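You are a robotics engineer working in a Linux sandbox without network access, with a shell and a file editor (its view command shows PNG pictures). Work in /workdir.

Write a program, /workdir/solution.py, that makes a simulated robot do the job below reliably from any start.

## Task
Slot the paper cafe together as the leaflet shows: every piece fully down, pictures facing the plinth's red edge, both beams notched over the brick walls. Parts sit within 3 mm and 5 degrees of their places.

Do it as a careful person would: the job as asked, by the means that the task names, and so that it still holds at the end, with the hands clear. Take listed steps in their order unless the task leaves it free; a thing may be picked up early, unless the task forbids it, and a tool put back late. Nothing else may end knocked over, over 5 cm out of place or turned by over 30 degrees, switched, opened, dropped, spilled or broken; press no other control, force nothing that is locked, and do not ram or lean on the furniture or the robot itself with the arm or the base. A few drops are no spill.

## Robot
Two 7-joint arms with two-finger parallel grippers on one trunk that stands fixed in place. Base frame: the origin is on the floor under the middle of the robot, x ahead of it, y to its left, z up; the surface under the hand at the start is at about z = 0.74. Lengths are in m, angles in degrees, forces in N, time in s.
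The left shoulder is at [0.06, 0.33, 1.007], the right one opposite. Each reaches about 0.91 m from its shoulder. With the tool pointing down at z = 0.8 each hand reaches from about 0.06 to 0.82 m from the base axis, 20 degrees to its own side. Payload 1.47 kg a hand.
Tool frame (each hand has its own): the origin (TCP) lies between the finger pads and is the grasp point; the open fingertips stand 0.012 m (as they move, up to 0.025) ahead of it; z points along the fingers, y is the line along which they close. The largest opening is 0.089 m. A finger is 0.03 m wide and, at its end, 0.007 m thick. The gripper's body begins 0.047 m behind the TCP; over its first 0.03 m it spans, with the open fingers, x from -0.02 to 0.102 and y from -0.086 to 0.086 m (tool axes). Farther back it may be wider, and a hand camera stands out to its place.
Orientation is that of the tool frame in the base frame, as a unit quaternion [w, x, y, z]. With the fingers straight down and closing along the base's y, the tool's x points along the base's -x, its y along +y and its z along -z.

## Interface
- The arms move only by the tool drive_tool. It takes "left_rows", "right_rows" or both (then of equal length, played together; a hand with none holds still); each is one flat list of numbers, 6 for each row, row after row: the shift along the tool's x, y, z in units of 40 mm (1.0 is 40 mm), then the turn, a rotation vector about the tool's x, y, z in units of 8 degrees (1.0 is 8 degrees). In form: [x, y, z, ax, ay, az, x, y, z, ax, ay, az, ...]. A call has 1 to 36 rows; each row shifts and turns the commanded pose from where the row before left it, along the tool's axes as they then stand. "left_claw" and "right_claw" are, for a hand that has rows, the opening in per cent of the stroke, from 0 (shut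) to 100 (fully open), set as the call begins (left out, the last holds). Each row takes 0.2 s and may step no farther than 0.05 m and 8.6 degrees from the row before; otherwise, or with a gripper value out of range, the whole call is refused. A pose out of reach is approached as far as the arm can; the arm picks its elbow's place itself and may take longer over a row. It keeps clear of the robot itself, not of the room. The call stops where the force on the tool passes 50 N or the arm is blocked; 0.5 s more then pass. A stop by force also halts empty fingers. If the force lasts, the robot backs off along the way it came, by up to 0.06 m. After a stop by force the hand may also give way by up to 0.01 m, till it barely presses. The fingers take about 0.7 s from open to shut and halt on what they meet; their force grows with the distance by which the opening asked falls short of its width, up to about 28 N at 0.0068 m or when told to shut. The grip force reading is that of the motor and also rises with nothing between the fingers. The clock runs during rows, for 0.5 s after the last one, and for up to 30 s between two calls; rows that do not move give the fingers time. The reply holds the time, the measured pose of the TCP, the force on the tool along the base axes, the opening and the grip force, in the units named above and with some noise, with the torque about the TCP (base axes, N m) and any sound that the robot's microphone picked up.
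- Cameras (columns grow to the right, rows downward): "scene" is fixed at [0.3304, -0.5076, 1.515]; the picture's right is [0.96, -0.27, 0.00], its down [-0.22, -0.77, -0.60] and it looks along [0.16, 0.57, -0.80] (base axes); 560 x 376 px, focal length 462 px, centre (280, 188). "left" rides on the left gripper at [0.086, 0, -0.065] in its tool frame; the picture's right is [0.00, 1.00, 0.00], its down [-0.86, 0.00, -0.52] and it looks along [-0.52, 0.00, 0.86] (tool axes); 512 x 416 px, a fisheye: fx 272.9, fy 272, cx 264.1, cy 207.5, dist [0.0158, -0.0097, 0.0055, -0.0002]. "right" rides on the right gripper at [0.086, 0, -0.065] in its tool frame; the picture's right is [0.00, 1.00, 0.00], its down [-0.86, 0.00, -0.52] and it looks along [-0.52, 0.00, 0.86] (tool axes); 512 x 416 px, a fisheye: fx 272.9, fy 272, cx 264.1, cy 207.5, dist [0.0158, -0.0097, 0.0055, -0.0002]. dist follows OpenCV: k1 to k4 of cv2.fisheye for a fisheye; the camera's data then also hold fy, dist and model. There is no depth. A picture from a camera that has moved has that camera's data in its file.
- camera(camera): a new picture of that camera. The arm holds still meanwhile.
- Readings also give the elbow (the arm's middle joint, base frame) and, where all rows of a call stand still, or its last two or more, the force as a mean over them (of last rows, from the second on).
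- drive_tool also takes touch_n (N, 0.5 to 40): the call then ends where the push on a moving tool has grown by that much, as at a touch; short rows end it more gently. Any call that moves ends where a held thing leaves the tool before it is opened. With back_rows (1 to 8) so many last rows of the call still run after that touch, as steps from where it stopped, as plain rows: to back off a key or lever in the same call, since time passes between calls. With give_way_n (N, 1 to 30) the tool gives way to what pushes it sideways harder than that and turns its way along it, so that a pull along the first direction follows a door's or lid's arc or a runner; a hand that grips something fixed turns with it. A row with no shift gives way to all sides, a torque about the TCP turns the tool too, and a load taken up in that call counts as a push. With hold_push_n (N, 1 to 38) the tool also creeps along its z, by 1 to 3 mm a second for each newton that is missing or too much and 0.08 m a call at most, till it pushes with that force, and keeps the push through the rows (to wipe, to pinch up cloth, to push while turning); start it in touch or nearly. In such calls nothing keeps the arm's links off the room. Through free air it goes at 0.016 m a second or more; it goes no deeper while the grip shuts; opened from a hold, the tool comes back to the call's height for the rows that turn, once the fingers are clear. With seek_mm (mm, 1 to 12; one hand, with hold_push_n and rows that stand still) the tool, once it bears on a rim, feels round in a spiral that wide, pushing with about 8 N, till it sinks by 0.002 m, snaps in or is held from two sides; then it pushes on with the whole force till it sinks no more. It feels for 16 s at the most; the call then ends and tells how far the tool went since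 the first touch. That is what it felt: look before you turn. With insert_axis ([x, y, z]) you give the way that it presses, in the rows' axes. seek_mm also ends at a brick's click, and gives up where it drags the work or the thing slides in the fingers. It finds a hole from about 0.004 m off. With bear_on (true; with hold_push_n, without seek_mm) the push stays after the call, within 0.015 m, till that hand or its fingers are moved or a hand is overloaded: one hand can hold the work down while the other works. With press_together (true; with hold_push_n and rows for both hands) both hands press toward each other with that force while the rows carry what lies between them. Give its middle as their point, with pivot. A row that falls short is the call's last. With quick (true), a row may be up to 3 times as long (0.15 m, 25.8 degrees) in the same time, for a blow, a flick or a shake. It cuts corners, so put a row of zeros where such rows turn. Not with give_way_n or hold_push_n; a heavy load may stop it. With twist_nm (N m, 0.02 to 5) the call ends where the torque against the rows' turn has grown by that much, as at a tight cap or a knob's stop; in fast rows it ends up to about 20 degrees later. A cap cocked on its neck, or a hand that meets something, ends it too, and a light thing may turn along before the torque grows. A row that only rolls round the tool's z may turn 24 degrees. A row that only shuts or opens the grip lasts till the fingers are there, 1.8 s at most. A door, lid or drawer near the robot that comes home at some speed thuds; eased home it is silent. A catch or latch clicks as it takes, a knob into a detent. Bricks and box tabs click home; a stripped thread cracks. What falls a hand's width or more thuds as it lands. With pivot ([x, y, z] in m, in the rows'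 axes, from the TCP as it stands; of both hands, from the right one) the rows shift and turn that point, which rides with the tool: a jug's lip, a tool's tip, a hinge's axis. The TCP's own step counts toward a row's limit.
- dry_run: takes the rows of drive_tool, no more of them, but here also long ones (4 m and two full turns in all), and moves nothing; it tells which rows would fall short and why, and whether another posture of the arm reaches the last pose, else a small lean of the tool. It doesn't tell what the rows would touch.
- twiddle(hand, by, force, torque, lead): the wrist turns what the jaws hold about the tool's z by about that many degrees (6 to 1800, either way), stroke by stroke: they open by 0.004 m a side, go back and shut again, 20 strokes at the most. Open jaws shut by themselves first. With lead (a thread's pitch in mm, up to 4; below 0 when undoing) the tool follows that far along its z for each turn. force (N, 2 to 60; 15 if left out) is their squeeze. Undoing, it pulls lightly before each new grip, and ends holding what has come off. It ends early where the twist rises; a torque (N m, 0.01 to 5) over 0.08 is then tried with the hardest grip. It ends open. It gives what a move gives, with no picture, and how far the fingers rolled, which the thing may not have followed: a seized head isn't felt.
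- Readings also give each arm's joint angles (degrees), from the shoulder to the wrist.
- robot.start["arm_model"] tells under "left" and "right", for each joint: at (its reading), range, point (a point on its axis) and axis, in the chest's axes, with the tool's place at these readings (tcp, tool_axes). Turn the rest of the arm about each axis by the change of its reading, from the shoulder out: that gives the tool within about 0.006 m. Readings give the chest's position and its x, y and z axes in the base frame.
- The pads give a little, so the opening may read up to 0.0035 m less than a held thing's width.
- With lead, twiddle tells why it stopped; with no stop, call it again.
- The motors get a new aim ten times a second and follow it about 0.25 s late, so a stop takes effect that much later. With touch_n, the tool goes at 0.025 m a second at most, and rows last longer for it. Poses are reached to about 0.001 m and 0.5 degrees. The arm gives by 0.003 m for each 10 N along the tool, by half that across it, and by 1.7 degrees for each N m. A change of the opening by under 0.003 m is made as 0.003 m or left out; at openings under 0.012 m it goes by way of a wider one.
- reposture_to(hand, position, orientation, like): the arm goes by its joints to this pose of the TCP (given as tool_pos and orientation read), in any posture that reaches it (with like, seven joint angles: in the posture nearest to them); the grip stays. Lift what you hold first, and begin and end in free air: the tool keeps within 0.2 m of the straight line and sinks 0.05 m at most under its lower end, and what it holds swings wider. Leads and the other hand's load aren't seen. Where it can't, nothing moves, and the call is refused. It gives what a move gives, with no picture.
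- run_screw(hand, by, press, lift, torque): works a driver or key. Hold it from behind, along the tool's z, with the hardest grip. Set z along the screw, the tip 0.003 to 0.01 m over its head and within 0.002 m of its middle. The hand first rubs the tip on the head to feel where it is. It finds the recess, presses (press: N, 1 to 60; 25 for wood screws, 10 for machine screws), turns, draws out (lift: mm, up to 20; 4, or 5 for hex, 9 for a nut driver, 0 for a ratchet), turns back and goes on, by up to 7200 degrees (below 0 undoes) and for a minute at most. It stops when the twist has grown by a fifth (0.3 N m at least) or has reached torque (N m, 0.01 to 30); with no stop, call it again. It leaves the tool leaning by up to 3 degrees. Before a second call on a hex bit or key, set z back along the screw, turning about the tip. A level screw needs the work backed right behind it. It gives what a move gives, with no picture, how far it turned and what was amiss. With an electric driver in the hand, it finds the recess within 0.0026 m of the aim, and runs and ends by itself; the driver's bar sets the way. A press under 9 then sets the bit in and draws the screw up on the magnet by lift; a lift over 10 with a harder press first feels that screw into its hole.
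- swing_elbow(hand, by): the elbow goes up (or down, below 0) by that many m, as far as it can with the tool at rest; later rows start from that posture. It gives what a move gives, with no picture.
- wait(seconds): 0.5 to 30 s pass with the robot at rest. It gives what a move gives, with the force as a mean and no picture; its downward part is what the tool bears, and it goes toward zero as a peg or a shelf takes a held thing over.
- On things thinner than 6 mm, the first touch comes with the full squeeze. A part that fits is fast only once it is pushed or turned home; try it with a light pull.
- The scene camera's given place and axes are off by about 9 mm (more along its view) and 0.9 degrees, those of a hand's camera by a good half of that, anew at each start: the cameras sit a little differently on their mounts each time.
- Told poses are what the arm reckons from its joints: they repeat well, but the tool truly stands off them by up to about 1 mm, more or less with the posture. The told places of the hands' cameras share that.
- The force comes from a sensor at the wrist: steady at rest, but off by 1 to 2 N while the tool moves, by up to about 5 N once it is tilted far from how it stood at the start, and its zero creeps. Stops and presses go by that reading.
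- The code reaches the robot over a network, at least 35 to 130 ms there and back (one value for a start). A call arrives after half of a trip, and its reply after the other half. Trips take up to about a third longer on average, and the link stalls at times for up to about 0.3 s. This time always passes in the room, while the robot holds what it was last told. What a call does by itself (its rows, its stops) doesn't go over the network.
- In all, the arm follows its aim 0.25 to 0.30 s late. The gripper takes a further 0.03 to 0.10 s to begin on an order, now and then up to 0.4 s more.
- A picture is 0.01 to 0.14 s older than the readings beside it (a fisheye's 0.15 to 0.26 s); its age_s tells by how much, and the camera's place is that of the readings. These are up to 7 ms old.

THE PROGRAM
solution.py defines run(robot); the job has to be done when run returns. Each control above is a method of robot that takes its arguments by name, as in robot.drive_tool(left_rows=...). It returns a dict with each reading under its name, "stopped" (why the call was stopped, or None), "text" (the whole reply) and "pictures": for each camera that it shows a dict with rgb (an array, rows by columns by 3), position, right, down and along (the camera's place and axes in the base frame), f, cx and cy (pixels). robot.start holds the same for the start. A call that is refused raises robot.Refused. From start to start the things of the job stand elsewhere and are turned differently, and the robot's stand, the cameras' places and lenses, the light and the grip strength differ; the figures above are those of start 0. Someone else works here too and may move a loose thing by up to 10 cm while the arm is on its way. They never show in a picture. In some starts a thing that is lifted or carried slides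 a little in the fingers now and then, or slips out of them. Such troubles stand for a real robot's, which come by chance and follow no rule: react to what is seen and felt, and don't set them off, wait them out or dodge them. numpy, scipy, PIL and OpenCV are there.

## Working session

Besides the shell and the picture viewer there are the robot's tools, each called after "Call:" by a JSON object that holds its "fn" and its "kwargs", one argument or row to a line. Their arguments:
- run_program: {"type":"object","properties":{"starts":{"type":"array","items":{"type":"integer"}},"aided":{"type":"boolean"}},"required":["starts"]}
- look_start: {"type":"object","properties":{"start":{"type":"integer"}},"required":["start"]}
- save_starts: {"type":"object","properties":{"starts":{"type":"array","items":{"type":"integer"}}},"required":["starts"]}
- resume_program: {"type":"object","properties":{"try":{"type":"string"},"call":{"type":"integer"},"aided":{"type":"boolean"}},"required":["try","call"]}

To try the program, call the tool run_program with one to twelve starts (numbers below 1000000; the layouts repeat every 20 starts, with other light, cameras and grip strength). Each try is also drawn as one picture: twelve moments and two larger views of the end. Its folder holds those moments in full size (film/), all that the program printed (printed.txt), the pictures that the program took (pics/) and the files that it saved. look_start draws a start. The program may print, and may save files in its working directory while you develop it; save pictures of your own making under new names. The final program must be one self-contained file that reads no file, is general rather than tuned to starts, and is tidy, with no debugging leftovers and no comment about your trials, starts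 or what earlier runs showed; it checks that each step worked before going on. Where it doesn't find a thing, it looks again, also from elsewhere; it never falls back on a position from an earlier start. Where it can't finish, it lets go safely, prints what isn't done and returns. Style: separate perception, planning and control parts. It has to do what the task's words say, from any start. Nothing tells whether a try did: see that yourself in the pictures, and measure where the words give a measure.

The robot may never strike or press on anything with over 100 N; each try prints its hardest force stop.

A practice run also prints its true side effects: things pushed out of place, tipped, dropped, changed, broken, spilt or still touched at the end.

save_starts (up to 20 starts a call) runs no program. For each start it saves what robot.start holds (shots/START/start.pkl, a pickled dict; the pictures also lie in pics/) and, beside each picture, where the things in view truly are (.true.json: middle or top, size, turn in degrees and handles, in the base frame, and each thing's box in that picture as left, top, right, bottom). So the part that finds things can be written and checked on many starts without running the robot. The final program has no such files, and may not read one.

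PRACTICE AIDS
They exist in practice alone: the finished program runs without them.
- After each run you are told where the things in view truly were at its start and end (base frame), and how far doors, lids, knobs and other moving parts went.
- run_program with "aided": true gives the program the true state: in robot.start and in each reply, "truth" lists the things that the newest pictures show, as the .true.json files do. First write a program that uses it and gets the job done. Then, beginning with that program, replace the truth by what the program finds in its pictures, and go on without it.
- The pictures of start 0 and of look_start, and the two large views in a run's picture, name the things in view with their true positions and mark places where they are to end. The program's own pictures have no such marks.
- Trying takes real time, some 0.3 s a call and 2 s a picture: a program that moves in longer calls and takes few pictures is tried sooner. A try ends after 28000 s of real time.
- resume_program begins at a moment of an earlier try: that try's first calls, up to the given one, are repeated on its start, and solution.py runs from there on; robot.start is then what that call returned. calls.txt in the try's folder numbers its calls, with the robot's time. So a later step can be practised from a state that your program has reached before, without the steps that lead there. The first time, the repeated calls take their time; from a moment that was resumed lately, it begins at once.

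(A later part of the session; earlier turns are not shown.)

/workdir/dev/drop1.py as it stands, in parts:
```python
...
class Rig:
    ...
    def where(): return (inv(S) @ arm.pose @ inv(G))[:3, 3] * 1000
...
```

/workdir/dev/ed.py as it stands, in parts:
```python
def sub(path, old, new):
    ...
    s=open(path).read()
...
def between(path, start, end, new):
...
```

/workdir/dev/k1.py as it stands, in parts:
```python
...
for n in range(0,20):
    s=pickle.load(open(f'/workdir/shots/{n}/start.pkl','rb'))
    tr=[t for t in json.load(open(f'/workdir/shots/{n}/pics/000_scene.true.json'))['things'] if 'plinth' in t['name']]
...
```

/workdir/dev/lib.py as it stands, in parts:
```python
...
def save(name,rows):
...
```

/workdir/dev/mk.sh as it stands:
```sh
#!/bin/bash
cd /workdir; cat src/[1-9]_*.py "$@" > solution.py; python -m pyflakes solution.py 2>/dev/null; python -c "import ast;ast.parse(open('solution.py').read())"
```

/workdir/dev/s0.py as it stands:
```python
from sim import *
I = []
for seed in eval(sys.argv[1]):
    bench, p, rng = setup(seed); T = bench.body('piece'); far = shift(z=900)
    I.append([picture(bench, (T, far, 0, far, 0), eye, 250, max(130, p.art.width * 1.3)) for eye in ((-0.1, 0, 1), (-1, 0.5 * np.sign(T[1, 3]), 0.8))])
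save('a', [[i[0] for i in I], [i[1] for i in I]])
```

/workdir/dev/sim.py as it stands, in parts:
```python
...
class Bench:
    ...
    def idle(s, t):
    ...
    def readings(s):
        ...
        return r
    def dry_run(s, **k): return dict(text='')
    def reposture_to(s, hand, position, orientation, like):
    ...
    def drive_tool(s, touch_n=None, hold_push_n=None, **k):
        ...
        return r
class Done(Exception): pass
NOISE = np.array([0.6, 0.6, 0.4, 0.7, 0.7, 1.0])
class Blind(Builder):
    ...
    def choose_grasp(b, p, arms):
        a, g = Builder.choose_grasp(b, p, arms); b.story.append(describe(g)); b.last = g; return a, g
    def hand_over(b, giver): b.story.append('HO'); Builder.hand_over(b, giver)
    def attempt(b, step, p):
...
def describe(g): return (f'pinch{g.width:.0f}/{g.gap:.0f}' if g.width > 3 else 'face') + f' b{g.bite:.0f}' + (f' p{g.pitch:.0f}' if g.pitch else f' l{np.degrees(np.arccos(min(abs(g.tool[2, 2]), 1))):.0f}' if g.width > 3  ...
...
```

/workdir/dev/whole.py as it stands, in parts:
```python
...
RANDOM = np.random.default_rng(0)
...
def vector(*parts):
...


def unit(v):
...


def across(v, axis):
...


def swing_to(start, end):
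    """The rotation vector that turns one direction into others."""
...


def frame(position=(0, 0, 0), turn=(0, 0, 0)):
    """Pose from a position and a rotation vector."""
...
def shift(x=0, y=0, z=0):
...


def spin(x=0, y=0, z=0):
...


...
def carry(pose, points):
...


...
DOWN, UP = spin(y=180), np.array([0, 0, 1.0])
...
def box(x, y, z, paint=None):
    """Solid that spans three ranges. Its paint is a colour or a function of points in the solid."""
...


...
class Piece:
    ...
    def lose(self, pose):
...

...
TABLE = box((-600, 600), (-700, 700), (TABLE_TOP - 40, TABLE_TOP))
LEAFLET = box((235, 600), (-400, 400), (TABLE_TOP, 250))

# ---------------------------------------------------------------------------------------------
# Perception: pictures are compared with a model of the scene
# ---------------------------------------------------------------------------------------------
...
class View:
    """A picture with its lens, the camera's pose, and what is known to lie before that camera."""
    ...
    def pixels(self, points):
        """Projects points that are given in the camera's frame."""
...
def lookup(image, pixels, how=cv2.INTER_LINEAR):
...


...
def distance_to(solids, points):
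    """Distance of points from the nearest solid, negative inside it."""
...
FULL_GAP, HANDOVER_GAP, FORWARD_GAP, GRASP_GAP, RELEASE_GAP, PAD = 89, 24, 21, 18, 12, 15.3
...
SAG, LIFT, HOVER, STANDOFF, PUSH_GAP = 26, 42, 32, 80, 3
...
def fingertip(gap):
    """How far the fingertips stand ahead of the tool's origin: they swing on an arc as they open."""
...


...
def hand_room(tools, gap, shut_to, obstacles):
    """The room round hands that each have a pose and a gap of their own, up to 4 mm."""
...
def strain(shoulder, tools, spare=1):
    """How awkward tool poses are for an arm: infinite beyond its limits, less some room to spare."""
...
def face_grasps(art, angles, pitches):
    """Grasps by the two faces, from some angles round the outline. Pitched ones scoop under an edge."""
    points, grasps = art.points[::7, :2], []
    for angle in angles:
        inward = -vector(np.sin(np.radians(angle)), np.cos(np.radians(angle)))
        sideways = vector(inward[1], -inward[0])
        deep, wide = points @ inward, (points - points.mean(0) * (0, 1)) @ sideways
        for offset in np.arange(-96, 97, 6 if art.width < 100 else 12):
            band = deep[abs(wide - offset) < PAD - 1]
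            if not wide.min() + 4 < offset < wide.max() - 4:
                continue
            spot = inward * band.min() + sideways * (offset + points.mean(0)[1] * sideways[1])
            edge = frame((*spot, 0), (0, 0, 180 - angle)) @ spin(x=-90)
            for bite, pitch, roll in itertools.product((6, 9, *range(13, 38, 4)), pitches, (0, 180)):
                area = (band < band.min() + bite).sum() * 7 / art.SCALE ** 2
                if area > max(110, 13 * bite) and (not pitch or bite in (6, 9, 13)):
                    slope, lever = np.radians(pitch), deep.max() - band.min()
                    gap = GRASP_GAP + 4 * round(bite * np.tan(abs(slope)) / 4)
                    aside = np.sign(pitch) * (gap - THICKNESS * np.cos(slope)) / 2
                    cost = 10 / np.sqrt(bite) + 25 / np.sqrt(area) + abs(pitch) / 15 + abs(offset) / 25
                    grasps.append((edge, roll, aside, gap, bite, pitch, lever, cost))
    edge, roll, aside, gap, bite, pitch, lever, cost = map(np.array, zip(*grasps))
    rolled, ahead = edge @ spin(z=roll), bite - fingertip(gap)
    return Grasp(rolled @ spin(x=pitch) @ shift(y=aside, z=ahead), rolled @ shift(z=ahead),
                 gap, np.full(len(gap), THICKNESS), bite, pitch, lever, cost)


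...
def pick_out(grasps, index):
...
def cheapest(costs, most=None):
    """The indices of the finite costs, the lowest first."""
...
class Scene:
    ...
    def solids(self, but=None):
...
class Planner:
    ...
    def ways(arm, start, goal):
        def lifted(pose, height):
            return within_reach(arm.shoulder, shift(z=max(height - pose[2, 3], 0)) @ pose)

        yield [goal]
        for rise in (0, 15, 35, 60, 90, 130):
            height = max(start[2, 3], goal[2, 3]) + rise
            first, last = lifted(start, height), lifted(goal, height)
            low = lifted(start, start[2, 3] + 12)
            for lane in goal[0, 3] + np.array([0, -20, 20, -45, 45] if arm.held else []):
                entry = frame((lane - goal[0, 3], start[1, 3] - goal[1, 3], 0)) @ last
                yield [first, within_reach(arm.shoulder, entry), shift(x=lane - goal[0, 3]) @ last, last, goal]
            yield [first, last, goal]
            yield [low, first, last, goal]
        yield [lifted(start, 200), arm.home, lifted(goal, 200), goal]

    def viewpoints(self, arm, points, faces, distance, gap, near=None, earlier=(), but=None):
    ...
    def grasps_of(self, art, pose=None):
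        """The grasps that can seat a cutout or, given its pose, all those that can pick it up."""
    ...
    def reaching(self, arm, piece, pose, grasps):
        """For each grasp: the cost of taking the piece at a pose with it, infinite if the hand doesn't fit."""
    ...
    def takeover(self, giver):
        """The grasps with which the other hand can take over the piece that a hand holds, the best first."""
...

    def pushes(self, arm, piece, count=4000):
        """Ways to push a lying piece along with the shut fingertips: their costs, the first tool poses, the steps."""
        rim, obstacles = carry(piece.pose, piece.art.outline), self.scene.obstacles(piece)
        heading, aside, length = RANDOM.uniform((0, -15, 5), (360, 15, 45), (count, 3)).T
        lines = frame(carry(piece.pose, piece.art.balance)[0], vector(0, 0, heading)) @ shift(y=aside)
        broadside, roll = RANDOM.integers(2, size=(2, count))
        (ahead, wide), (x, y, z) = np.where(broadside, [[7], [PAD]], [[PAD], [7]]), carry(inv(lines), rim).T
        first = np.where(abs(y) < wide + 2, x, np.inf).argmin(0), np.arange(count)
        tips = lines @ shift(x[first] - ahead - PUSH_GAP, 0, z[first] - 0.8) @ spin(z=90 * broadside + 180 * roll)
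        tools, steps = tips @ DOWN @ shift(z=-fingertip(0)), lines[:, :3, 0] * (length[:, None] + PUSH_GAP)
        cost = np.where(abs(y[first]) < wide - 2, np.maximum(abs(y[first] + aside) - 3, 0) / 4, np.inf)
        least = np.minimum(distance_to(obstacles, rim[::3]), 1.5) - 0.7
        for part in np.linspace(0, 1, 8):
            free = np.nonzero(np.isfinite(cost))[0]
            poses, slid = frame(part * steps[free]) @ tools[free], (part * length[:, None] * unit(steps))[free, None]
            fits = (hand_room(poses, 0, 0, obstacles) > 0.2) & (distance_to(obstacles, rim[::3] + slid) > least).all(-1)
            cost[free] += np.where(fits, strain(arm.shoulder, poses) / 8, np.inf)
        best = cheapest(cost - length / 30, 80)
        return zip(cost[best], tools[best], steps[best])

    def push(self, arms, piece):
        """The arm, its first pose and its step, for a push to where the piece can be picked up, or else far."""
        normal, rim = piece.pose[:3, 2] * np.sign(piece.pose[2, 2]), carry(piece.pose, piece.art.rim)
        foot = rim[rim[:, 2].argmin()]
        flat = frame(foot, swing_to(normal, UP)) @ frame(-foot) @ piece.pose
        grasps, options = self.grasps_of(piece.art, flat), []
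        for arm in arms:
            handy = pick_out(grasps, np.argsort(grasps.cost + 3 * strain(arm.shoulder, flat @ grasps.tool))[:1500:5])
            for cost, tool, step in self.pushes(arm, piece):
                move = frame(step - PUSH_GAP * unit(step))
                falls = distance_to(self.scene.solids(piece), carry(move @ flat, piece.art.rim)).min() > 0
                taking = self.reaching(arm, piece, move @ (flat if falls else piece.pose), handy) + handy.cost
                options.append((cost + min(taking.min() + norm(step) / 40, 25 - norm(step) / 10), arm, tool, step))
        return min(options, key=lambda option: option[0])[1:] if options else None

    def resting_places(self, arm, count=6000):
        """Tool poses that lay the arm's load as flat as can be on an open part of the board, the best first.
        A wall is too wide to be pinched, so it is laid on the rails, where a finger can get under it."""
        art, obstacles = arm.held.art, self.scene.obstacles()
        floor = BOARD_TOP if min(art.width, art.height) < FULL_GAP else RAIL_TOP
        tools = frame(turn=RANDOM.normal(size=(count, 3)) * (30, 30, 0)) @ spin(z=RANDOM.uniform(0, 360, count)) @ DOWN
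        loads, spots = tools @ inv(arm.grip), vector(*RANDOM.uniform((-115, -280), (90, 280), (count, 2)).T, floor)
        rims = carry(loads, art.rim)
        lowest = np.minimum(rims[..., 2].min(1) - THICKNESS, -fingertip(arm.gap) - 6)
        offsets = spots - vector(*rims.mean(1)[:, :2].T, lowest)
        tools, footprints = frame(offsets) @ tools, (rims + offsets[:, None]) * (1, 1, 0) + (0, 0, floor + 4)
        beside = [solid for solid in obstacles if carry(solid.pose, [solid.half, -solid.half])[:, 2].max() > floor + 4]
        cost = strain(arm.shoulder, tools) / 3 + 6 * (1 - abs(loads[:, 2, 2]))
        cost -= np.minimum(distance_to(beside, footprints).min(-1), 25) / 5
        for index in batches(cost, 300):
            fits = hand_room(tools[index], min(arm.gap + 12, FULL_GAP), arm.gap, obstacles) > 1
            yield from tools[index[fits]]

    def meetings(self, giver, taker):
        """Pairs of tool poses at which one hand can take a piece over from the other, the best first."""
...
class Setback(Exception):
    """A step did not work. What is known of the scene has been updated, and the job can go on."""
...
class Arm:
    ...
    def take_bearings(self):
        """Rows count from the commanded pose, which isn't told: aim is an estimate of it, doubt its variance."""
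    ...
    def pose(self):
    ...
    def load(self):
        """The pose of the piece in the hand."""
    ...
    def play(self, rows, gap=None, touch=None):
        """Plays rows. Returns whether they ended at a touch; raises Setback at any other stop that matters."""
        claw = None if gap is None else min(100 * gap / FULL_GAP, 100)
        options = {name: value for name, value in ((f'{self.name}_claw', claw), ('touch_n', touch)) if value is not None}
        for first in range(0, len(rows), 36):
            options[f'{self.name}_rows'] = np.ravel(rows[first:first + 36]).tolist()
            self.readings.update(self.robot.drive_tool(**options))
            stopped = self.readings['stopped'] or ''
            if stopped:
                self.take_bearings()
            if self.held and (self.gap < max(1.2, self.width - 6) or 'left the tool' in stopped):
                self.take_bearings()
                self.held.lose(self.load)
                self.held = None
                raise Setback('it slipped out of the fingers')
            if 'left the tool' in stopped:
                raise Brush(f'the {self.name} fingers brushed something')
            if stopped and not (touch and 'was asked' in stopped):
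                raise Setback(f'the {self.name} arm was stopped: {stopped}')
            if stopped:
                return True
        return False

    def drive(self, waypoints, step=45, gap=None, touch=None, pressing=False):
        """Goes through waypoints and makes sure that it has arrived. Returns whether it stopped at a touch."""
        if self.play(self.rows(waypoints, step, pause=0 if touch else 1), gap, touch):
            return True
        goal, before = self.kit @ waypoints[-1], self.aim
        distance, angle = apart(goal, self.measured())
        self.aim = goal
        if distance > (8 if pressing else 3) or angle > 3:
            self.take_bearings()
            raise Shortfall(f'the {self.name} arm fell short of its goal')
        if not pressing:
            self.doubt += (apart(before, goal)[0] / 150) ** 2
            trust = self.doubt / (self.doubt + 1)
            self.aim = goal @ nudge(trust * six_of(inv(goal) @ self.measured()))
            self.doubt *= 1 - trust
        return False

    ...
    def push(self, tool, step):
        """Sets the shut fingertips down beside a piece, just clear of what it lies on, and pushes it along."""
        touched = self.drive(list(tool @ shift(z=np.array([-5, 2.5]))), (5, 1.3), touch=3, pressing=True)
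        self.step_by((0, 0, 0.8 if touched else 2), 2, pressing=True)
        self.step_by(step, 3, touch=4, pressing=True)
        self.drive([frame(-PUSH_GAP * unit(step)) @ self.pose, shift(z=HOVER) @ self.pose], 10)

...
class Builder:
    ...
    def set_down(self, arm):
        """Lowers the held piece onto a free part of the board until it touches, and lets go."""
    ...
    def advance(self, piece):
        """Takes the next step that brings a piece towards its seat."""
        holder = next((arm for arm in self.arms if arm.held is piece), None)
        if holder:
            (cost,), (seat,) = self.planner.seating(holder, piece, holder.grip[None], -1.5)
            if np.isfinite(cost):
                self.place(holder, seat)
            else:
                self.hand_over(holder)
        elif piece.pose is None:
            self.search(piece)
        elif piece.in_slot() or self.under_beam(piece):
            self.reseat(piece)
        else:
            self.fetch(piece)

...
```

View /workdir/view/a.png

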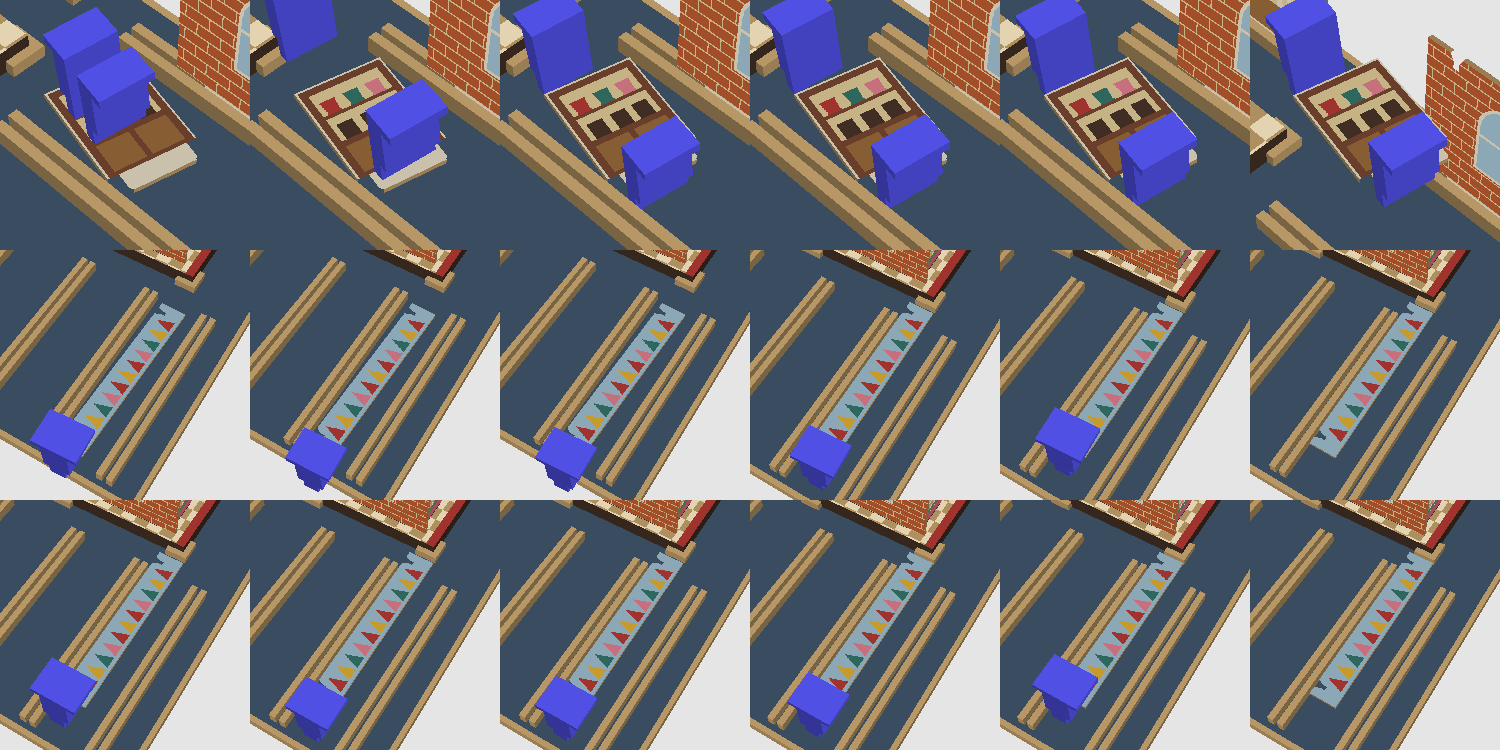

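```bash
cd /workdir/dev; cat > p_.py <<'E'
from ed import *
between(4,"    def pushes(self, arm, piece, count=4000):","    def push(self",'''    def pushes(self, arm, piece, count=8000):
        """Ways to push a lying piece along with the shut fingertips: their costs, the first tool poses, the steps."""
        rim, obstacles = carry(piece.pose, piece.art.outline), self.scene.obstacles(piece)
        heading, aside, length, rake = RANDOM.uniform((0, -15, 5, -30), (360, 15, 50, 40), (count, 4)).T
        lines = frame(carry(piece.pose, piece.art.balance)[0], vector(0, 0, heading)) @ shift(y=aside)
        (broadside, roll), rake = RANDOM.integers(2, size=(2, count)), np.maximum(rake, 0)
        (ahead, wide), (x, y, z) = np.where(broadside, [[7], [PAD]], [[PAD], [7]]), carry(inv(lines), rim).T
        first = np.where(abs(y) < wide + 2, x, np.inf).argmin(0), np.arange(count)
        edges = lines @ shift(x[first] - PUSH_GAP - rake / 20, 0, z[first] - 0.8) @ spin(y=rake)
        tools = edges @ shift(x=-ahead, z=fingertip(0)) @ spin(z=90 * broadside + 180 * roll) @ DOWN
        steps, raised = lines[:, :3, 0] * (length[:, None] + PUSH_GAP), rim[::3] + 2 * UP
        cost = np.where(abs(y[first]) < wide - 2, np.maximum(abs(y[first] + aside) - 3, 0) / 4, np.inf)
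        least = np.minimum(distance_to(obstacles, raised), 1.5) - 0.7
        for part in np.linspace(0, 1, 12):
            free = np.nonzero(np.isfinite(cost))[0]
            poses, slid = frame(part * steps[free]) @ tools[free], (part * length[:, None] * unit(steps))[free, None]
            fits = (hand_room(poses, 0, 0, obstacles) > 0.2) & (distance_to(obstacles, raised + slid) > least).all(-1)
            cost[free] += np.where(fits, strain(arm.shoulder, poses) / 12, np.inf)
        best = cheapest(cost - length / 15, 80)
        return zip(cost[best], tools[best], steps[best])

''')
sub(5,"list(tool @ shift(z=np.array([-5, 2.5])))","list(shift(z=np.array([5, -2.5])) @ tool)")
E
python p_.py; ./mk.sh; export OMP_NUM_THREADS=1 OPENBLAS_NUM_THREADS=1;  timeout 575 python sim.py "[26]+list(range(100,190))"; grep -v " ok a[45] " sim.log | cut -c1-300; wc -l sim.log
```

```text
{'ok': 86, 'away': 2, 'FAIL': 3}
26 bunting b [-71 219 -15] n0 ok a7 !had to be pushed along, face b6 p48, HO [50s]
102 blue chai [  9 131  -7] n16 away a4 pinch25/37 b2 l10, !slipped out of fingers, BOARD 4 [2s]
107 striped w [185 -25 -12] n10 FAIL a16 !had to be pushed along, !no hand can get at it x5, !had to be pushed along [29s]
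108 left bric [186 235 -14] n12 ok a11 pinch80/89 b2 l31, HO, ! hand cannot get at it, HO, !slipped out of fingers, BOARD 22, face b9 p48, ! arm finds no free way, face b9 p-48, ! arm finds no free way, face b13 p-38, HO [21s]
114 pot plant [  6 143 -15] n0 ok KNOCK4 a10 pinch65/70 b2 l1, HO, !hands cannot meet, !had to be pushed along, pinch15/27 b1 l0, HO [15s]
117 round tab [-4 25 15] n54 ok a8 pinch50/62 b14 l56, HO, !hands cannot meet, pinch38/50 b3 l0, HO [10s]
119 flower bo [ -40 -113   -8] n21 ok a9 pinch40/52 b9 l19, !slipped out of fingers, face b9 p38, !fingers missed it, BOARD 3, pinch39/51 b5 l5, HO [14s]
120 chalkboar [-92 225   0] n38 ok KNOCK8 a4 face b13 p-48 [3s]
121 striped w [132  -8  -3] n5 ok a7 !had to be pushed along, BOARD 4, face b13 p48, HO [15s]
133 flower bo [-82 -16  -3] n32 away a4 pinch39/51 b8 l29, !slipped out of fingers, BOARD 33 [4s]
134 chalkboar [-48 151  -3] n0 ok a8 pinch31/43 b1 l1, HO, ! hand cannot get at it, HO, ! hand cannot get at it, HO, ! hand cannot get at it, HO [7s]
135 striped w [184  -9 -13] n11 FAIL a16 !no hand can get at it x2, !had to be pushed along, !no hand can get at it x4 [29s]
144 blue chai [-17 115   2] n90 FAIL KNOCK5 a16 face b29, HO, !hands cannot meet, pinch39/51 b2 l0, HO, !hands cannot meet, pinch25/37 b3 l0, HO, !hands cannot meet, pinch25/37 b3 l1, HO, !hands cannot meet, pinch25/37 b2 l1, HO [18s]
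147 flower bo [-81  25  -3] n38 ok a6 pinch39/51 b9 l37, HO, ! hand cannot get at it, HO [8s]
148 chalkboar [-92 188   1] n37 ok KNOCK5 a4 face b13 p-48 [2s]
157 counter [ 61 255  -8] n12 ok KNOCK6 a5 pinch76/88 b6 l29, HO [7s]
163 striped w [158  -1 -10] n16 ok KNOCK3 a5 face b13 p-48, HO [7s]
166 bunting b [  3 221 -14] n0 ok a11 !had to be pushed along, !no hand can get at it x2, pinch27/39 b3 l43, HO [83s]
174 red chair [-12  38   2] n0 ok KNOCK5 a16 pinch57/69 b1 l0, HO, !hands cannot meet, pinch37/49 b1 l1, HO, !hands cannot meet, pinch54/66 b2 l0, !fingers missed it, BOARD 7, pinch54/66 b1 l15, HO, !hands cannot meet, pinch25/37 b2 l0, HO [22s]
177 striped w [99 -1  0] n5 ok a11 ! arm finds no free way, !had to be pushed along x2, BOARD 8, face b9 p-48, HO [30s]
178 left bric [102 273  -3] n0 ok a6 face b13 p-48, HO [9s]
180 bunting b [44 31 68] n80 ok KNOCK5 a8 face b13 p15, !fingers missed it, face b13 p-15, !fingers missed it, face b25 [8s]
187 round tab [-31 205   7] n63 ok KNOCK35 a6 face b13 p-28, !fingers missed it, BOARD 23, face b21 [4s]
91 sim.log
```

```bash
cd /workdir/dev; cat > p_.py <<'E'
from ed import *
sub(5,"""            self.readings.update(self.robot.drive_tool(**options))
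            stopped = self.readings['stopped'] or ''
            if stopped:
                self.take_bearings()
            if self.held and (self.gap < max(1.2, self.width - 6) or 'left the tool' in stopped):
                self.take_bearings()
                self.held.lose(self.load)
                self.held = None
                raise Setback('it slipped out of the fingers')
""","""            before = self.gap
            self.readings.update(self.robot.drive_tool(**options))
            stopped = self.readings['stopped'] or ''
            if stopped:
                self.take_bearings()
            if self.held and (self.gap < max(1.2, before - 6) or 'left the tool' in stopped):
                self.check_load()
""")
sub(5,"""    def drive(self, waypoints""","""    def check_load(self):
        \"\"\"Lets the fingers settle after they have lost their hold, and tells what has become of the piece.\"\"\"
        self.readings.update(self.robot.wait(seconds=0.7))
        self.take_bearings()
        if self.gap > 1.8:
            raise Setback('it has turned in the fingers')
        self.held.lose(self.load)
        self.held = None
        raise Setback('it slipped out of the fingers')

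    def drive(self, waypoints""")
sub(6,"""        if holder:
            (cost,)""","""        if holder and holder.gap < holder.width - 6:
            self.set_down(holder)
        elif holder:
            (cost,)""")
f='/workdir/dev/sim.py'
sub(f,"    def dry_run(s","    def wait(s, seconds): s.idle(seconds); return s.readings()\n    def dry_run(s")
sub(f,"def hand_over(b, giver): b.story.append('HO');","def hand_over(b, giver): b.story.append('HO%d/%d' % (len(b.planner.takeover(giver).cost), len(list(itertools.islice(b.planner.meetings(giver, giver.other), 5)))) if VERBOSE else 'HO');")
sub(f,"class Done(","VERBOSE = 'V' in __import__('os').environ\nclass Done(")
sub(f,"b.story.append(describe(g));","b.story.append(describe(g) + (str((g.tool @ shift(z=20))[:2, 3].round()) if VERBOSE else ''));")
E
python p_.py; ./mk.sh; export OMP_NUM_THREADS=1 OPENBLAS_NUM_THREADS=1;  V=1 timeout 575 python sim.py "[102,133,144,174,134,18,20,60,90,(4,4),(18,6),(32,4),(46,6)]"; cut -c1-500 sim.log; python s0.py "[107,135,108,177,166,187]"
```

```text
{'ok': 13}
102 blue chai [  9 131  -7] n16 ok KNOCK5 a11 pinch25/37 b2 l10[-1.  8.], ! has turned in fingers, BOARD 4, pinch37/49 b1 l0[-14.  16.], HO0/0, !hands cannot meet, pinch25/37 b2 l0[0. 9.], HO8/5 [13s]
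133 flower bo [-82 -16  -3] n32 ok a8 pinch39/51 b8 l29[ 0. 36.], ! has turned in fingers, BOARD 33, pinch39/51 b2 l1[-0. 17.], HO64/5 [12s]
144 blue chai [-17 115   2] n90 ok a8 face b29[ 7. 21.], HO0/0, !hands cannot meet, pinch16/21 b2 l43[-0. 10.], HO6/5 [12s]
174 red chair [-12  38   2] n0 ok a11 pinch57/69 b1 l0[-14.  23.], HO0/0, !hands cannot meet, pinch25/37 b2 l1[ 0. 33.], HO0/0, !hands cannot meet, pinch25/37 b3 l0[ 0. 10.], HO23/5 [14s]
134 chalkboar [-48 151  -3] n0 ok a11 pinch31/43 b1 l1[0. 8.], HO240/5, ! hand cannot get at it, HO214/5, ! hand cannot get at it, HO198/5, ! hand cannot get at it, HO0/0, !hands cannot meet, BOARD 5, pinch31/43 b2 l1[-0.  6.], HO248/5 [12s]
18 blue chai [-39 106  -4] n24 ok a8 pinch25/37 b3 l1[-0. 40.], HO0/0, !hands cannot meet, pinch26/38 b1 l0[1. 8.], HO6/5 [9s]
20 red chair [ -18 -107   -4] n22 ok a11 pinch25/37 b2 l3[ 0. 25.], HO0/0, !hands cannot meet, BOARD 4, pinch25/37 b3 l0[ 0. 28.], HO0/0, !hands cannot meet, pinch25/37 b1 l1[-0.  9.], HO18/5 [12s]
60 blue chai [-14 -74   2] n0 ok a8 pinch25/37 b2 l1[-0. 35.], HO0/0, !hands cannot meet, pinch25/37 b2 l0[0. 8.], HO8/5 [9s]
90 red chair [-57 -95   0] n32 ok a8 pinch25/37 b2 l30[-2.  5.], HO0/0, !hands cannot meet, pinch25/37 b2 l1[-0.  9.], HO15/5 [10s]
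4 blue chai [-17 -65  12] n90 ok a5 face b13 p-15[-2.  7.], HO8/5 [5s]
18 red chair [ -29 -136   -8] n34 ok a8 pinch54/66 b3 l31[-12.  27.], HO0/0, !hands cannot meet, pinch25/37 b2 l0[0. 9.], HO30/5 [8s]
32 blue chai [-43 140  -3] n0 ok a8 pinch25/37 b10 l0[0. 4.], HO0/0, !hands cannot meet, BOARD 5, pinch25/37 b3 l2[0. 9.], HO8/5 [8s]
46 red chair [  -5 -133  -15] n0 ok a12 pinch26/38 b1 l0[ 1. 12.], HO15/5, ! has turned in fingers, pinch25/37 b3 l1[ 0. 27.], HO0/0, !hands cannot meet, BOARD 4, pinch25/37 b2 l0[0. 9.], HO21/5 [13s]
```

View /workdir/view/a.png

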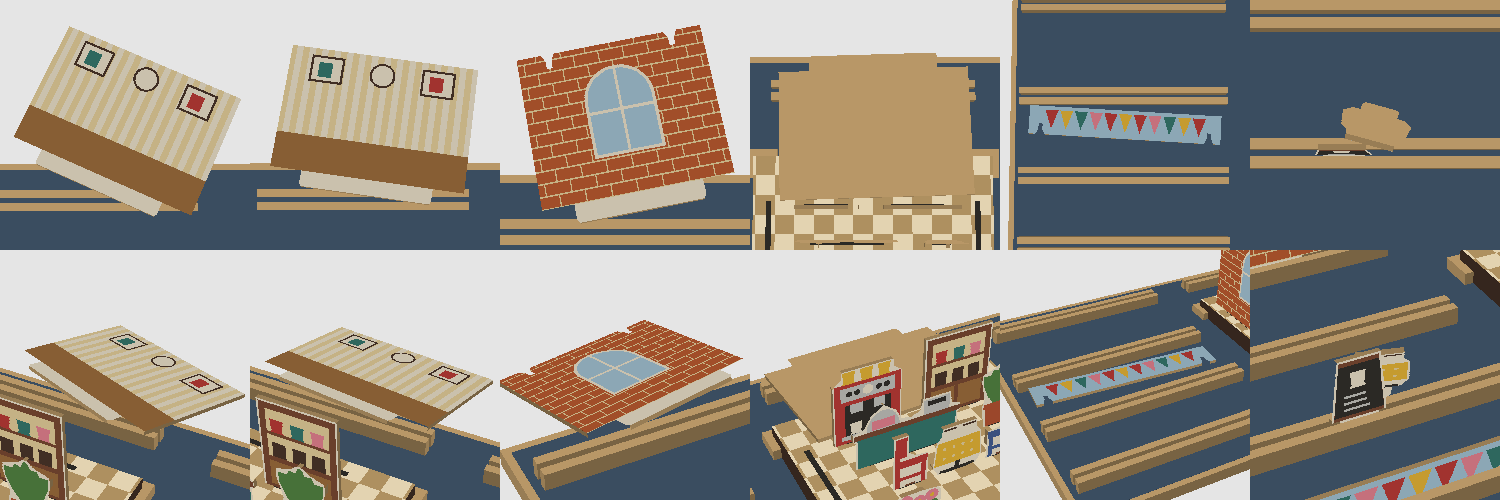

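```bash
cd /workdir/dev; cat > s1.py <<'E'
from lib import *
import json
rows=[]
for s in sorted(glob.glob('/workdir/shots/*'), key=lambda s:int(s.split('/')[-1]))[:20:2]:
    st=pickle.load(open(s+'/start.pkl','rb')); tj=json.load(open(sorted(glob.glob(s+'/pics/*scene*.true.json'))[0])); things=tj['things'] if isinstance(tj,dict) else tj
    c=np.array([t for t in things if 'plinth' in t['name']][0]['centre'])*1000
    v=View(st['pictures']['scene']); x,y=np.meshgrid(np.arange(480,-330,-3.),np.arange(600,-600,-4.),indexing='ij')
    im=lookup(v.rgb,v.pixels(carry(inv(v.told),vector(x+c[0],y+c[1],740)))); im=np.uint8(im)
    for X in (235,300): im[int((480-X)/3),::3]=(255,0,0)
    cv2.putText(im,f'{c[0]:.0f},{c[1]:.0f}',(5,15),0,0.5,(0,255,0)); rows.append(im)
save('a',[rows[:5],rows[5:10]])
E
python s1.py
```

```text
(no output)
```

View /workdir/view/a.png

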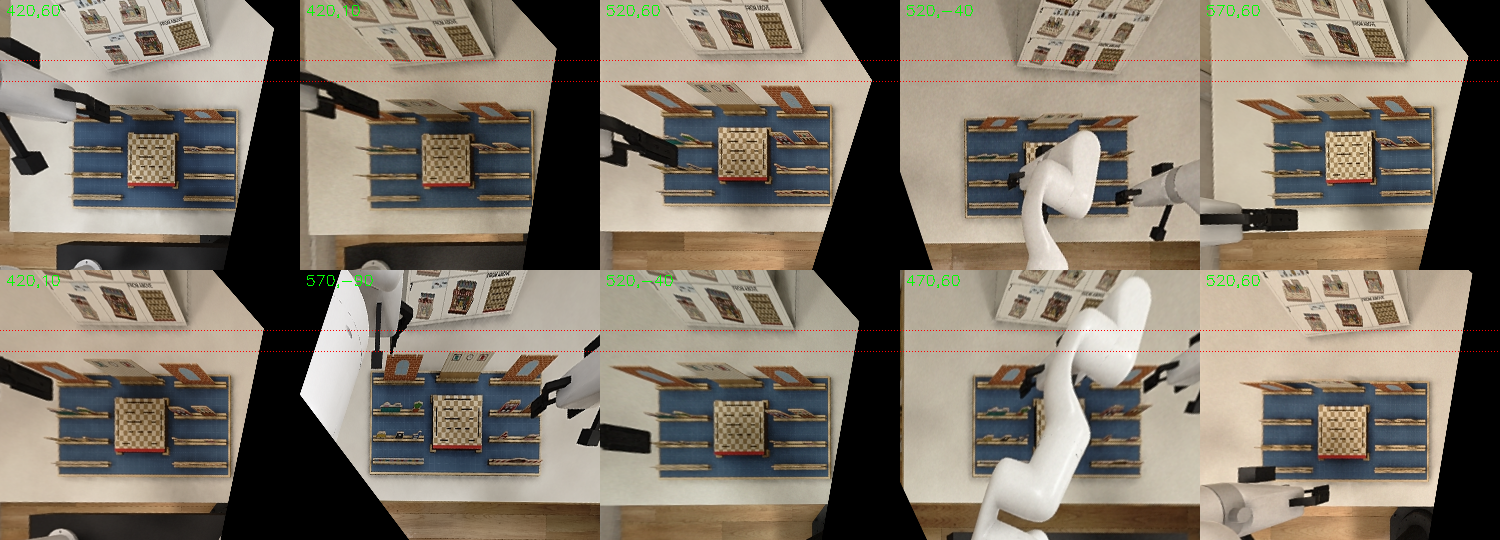

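```bash
cd /workdir/dev; cat > p_.py <<'E'
from ed import *
sub(2,"LEAFLET = box((235, 600)","LEAFLET = box((270, 600)")
sub(4,"if area > max(110, 13 * bite)","if area > max(100, 9 * bite)")
between(4,"    def pushes(self, arm, piece, count=8000):","    def resting_places",'''    def pushes(self, arm, piece, count=8000):
        """Ways to push a lying piece along with the shut fingertips, which may rake it with the hand leaning ahead.
        For each: its cost, the tool's first pose, the tool's step and the piece's, which may be uphill."""
        rim, obstacles = carry(piece.pose, piece.art.outline), self.scene.obstacles(piece)
        heading, aside, length, rake = RANDOM.uniform((0, -20, 5, -30), (360, 20, 50, 40), (count, 4)).T
        lines = frame(carry(piece.pose, piece.art.balance)[0], vector(0, 0, heading)) @ shift(y=aside)
        (broadside, roll), rake = RANDOM.integers(2, size=(2, count)), np.maximum(rake, 0)
        (ahead, wide), (x, y, z) = np.where(broadside, [[7], [PAD]], [[PAD], [7]]), carry(inv(lines), rim).T
        first = np.where(abs(y) < wide + 2, x, np.inf).argmin(0), np.arange(count)
        edges = lines @ shift(x[first] - PUSH_GAP - rake / 20, 0, z[first] - 0.8) @ spin(y=rake)
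        tools = edges @ shift(x=-ahead, z=fingertip(0)) @ spin(z=90 * broadside + 180 * roll) @ DOWN
        steps, slides = lines[:, :3, 0] * (length[:, None] + PUSH_GAP), lines[:, :3, 0] * length[:, None]
        slides[:, 2] = np.clip(across(slides, piece.pose[:3, 2])[:, 2], 0, 12)
        cost = np.where(abs(y[first]) < wide - 2, np.maximum(abs(y[first] + aside) - 3, 0) / 5, np.inf)
        raised = rim[::3] + 2 * UP
        least = np.minimum(distance_to(obstacles, raised), 1.5) - 0.7
        for part in np.linspace(0, 1, 12):
            free = np.isfinite(cost)
            poses, points = frame(part * steps[free]) @ tools[free], raised + part * slides[free, None]
            fits = (hand_room(poses, 0, 0, obstacles) > 0.2) & (distance_to(obstacles, points) > least).all(-1)
            cost[free] += np.where(fits, strain(arm.shoulder, poses) / 12, np.inf)
        best = cheapest(cost - length / 15 + RANDOM.uniform(0, 4, count), 50)
        return zip(cost[best], tools[best], steps[best], slides[best])

    def push(self, arms, piece):
        """The arm, its first pose and its step, for a push to where the piece can be picked up, or else far."""
        normal, rim = piece.pose[:3, 2] * np.sign(piece.pose[2, 2]), carry(piece.pose, piece.art.rim)
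        foot = rim[rim[:, 2].argmin()]
        flat = frame(foot, swing_to(normal, UP)) @ frame(-foot) @ piece.pose
        grasps, options = self.grasps_of(piece.art, flat), []
        for arm in arms:
            handy = pick_out(grasps, cheapest(grasps.cost + 3 * strain(arm.shoulder, flat @ grasps.tool), 3000)[::2])
            for cost, tool, step, slide in self.pushes(arm, piece):
                fallen = frame(slide * (1, 1, 0)) @ flat
                falls = distance_to(self.scene.solids(piece), carry(fallen, piece.art.rim)).min() > 0
                taking = handy.cost + self.reaching(arm, piece, fallen if falls else frame(slide) @ piece.pose, handy)
                options.append((cost + min(taking.min(initial=np.inf), 25 - norm(step) / 10), arm, tool, step))
        return min(options, key=lambda option: option[0])[1:] if options else None

''')
sub(4,"""        yield [lifted(start, 200), arm.home, lifted(goal, 200), goal]
""","""        yield [start @ shift(z=-STANDOFF), goal @ shift(z=-STANDOFF), goal]
        for last in (lifted(goal, 200), goal @ shift(z=-STANDOFF)):
            yield [lifted(start, 200), arm.home, last, goal]
""")
sub(4,"""        yield [goal]
""","""        yield [goal]
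        yield [goal @ shift(z=-STANDOFF), goal]
""")
E
python p_.py; ./mk.sh; export OMP_NUM_THREADS=1 OPENBLAS_NUM_THREADS=1;  V=1 timeout 575 python sim.py "[107,135,108,177,166,134,82,18,20,60,90,174,144]+[(s,9) for s in range(300,320)]"; cut -c1-400 sim.log
```

```text
{'FAIL': 4, 'ok': 29}
107 striped w [185 -25 -12] n10 ok a7 !had to be pushed along, face b13 p48[-71.  30.], HO1314/5 [20s]
135 striped w [184  -9 -13] n11 FAIL a16 !had to be pushed along x2, !no hand can get at it x4, !had to be pushed along [43s]
108 left bric [186 235 -14] n12 ok a5 face b9 p38[53. 43.], HO1064/5 [11s]
177 striped w [99 -1  0] n5 ok a10 !had to be pushed along x2, face b13 p48[ 27. 104.], !fingers missed it, face b13 p-38[48. 97.] [30s]
166 bunting b [  3 221 -14] n0 FAIL a16 !had to be pushed along, !no hand can get at it x6 [146s]
134 chalkboar [-48 151  -3] n0 ok a12 pinch31/43 b1 l1[0. 8.], HO292/5, ! hand cannot get at it, HO228/5, ! hand cannot get at it, HO356/5, !other hand missed it, HO240/5, ! hand cannot get at it, HO0/0, !hands cannot meet, BOARD 5, pinch31/43 b2 l0[-0.  6.], HO310/5 [14s]
82 bunting b [ 25  12 102] n0 ok a6 face b33[-0. -1.], ! arm finds no free way, face b21[-0. 14.], ! arm finds no free way, face b29[-2.  9.] [22s]
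18 blue chai [-39 106  -4] n24 ok a8 pinch25/37 b3 l1[-0. 40.], HO0/0, !hands cannot meet, pinch25/37 b2 l0[0. 9.], HO52/5 [8s]
20 red chair [ -18 -107   -4] n22 ok a5 pinch25/37 b2 l3[-0. 21.], HO6/5 [5s]
60 blue chai [-14 -74   2] n0 ok a8 pinch25/37 b2 l1[-0. 35.], HO0/0, !hands cannot meet, pinch25/37 b2 l0[0. 9.], HO104/5 [10s]
90 red chair [-57 -95   0] n32 ok a4 face b13 p38[-10.  39.] [3s]
174 red chair [-12  38   2] n0 ok a8 pinch57/69 b1 l0[-14.  23.], HO0/0, !hands cannot meet, pinch25/37 b2 l2[-0. 13.], HO104/5 [10s]
144 blue chai [-17 115   2] n90 ok a5 face b25[-3. 12.], HO54/5 [5s]
300 striped w [60  3 33] n59 ok a4 face b17[-12. 100.] [1s]
301 striped w [191   7 -14] n12 FAIL a16 !had to be pushed along x4, !no hand can get at it x3 [49s]
302 striped w [151   3  -8] n17 ok a5 face b13 p-48[-43.  15.], HO853/5 [7s]
303 striped w [125   2  40] n88 ok a4 face b37[-0. 80.] x2 [2s]
304 striped w [95  1  0] n5 ok a10 !had to be pushed along x3, BOARD 6, face b13 p48[-60.  95.] [32s]
305 striped w [69  0 29] n52 ok a4 face b9[-12. 108.] [1s]
306 striped w [61 -2 32] n57 ok a4 face b17[ -8. 103.] [1s]
307 striped w [61  1 32] n57 ok a4 face b17[-12. 100.] [1s]
308 striped w [131  -1  40] n85 ok a4 face b37[-10.  86.] x2 [1s]
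309 striped w [134  -1  -3] n24 ok a5 face b13 p-38[-45.  13.], HO1324/5 [8s]
310 striped w [109   1  45] n70 ok a4 face b37[-0. 80.] [1s]
311 striped w [195  -9 -14] n11 FAIL a16 !had to be pushed along x3, !no hand can get at it x4 [32s]
312 striped w [81 -7 33] n40 ok KNOCK3 a4 face b13 p-48[-11.  99.] [3s]
313 striped w [64 -1 31] n56 ok a4 face b13[ -9. 107.] [1s]
314 striped w [62 -2 32] n57 ok a4 face b17[-16. 103.] [1s]
315 striped w [97  4  0] n5 ok KNOCK3 a7 !had to be pushed along, face b13 p48[-72.  94.], HO197/5 [19s]
316 striped w [71  0 28] n51 ok a4 face b9[-12. 108.] [1s]
317 striped w [140   6  -5] n19 ok a5 face b13 p48[44. 14.], HO1326/5 [8s]
318 striped w [95 -3  0] n5 ok a8 !had to be pushed along x2, BOARD 6, face b13 p-48[72. 94.] [28s]
319 striped w [90  4 25] n26 ok a9 face b33[-64.  71.], !slipped out of fingers, !had to be pushed along, face b13 p-48[-69.  93.] [13s]
```

```bash
cd /workdir; ls; ls src dev; wc -l src/* solution.py; cat dev/mk.sh
```

```text
dev
pics
runs
shots
solution.py
src
start0
view
dev:
a1.py
a2.py
b1.py
b2.py
base.py
brief.sh
cal.py
drop1.py
e1.py
e2.py
e3.py
e4.py
e5.py
e6.py
ed.py
ex1.py
ex2.py
ex3.py
ex4.py
ex5.py
k1.py
lib.py
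log.sh
mk.sh
p1.py
p2.py
p3.py
p4.py
p5.py
p_.py
proto.py
q1.py
resume.py
s0.py
s1.py
sim.log
sim.py
stat1.py
stat2.py
sv.py
t1.py
t2.py
t3.py
t4.py
t5.py
t6.py
t7.py
t8.py
t9.py
tail.py
u1.py
v1.py
v2.py
v3.py
v4.py
v5.py
whole.py
x_cfg.py
x_drop.py
x_probe.py
x_release.py
x_resume.py

src:
1_geometry.py
2_kit.py
3_perception.py
4_planning.py
5_control.py
6_job.py
   134 src/1_geometry.py
   245 src/2_kit.py
   379 src/3_perception.py
   512 src/4_planning.py
   253 src/5_control.py
   529 src/6_job.py
  2052 solution.py
  4104 total
#!/bin/bash
cd /workdir; cat src/[1-9]_*.py "$@" > solution.py; python -m pyflakes solution.py 2>/dev/null; python -c "import ast;ast.parse(open('solution.py').read())"
```

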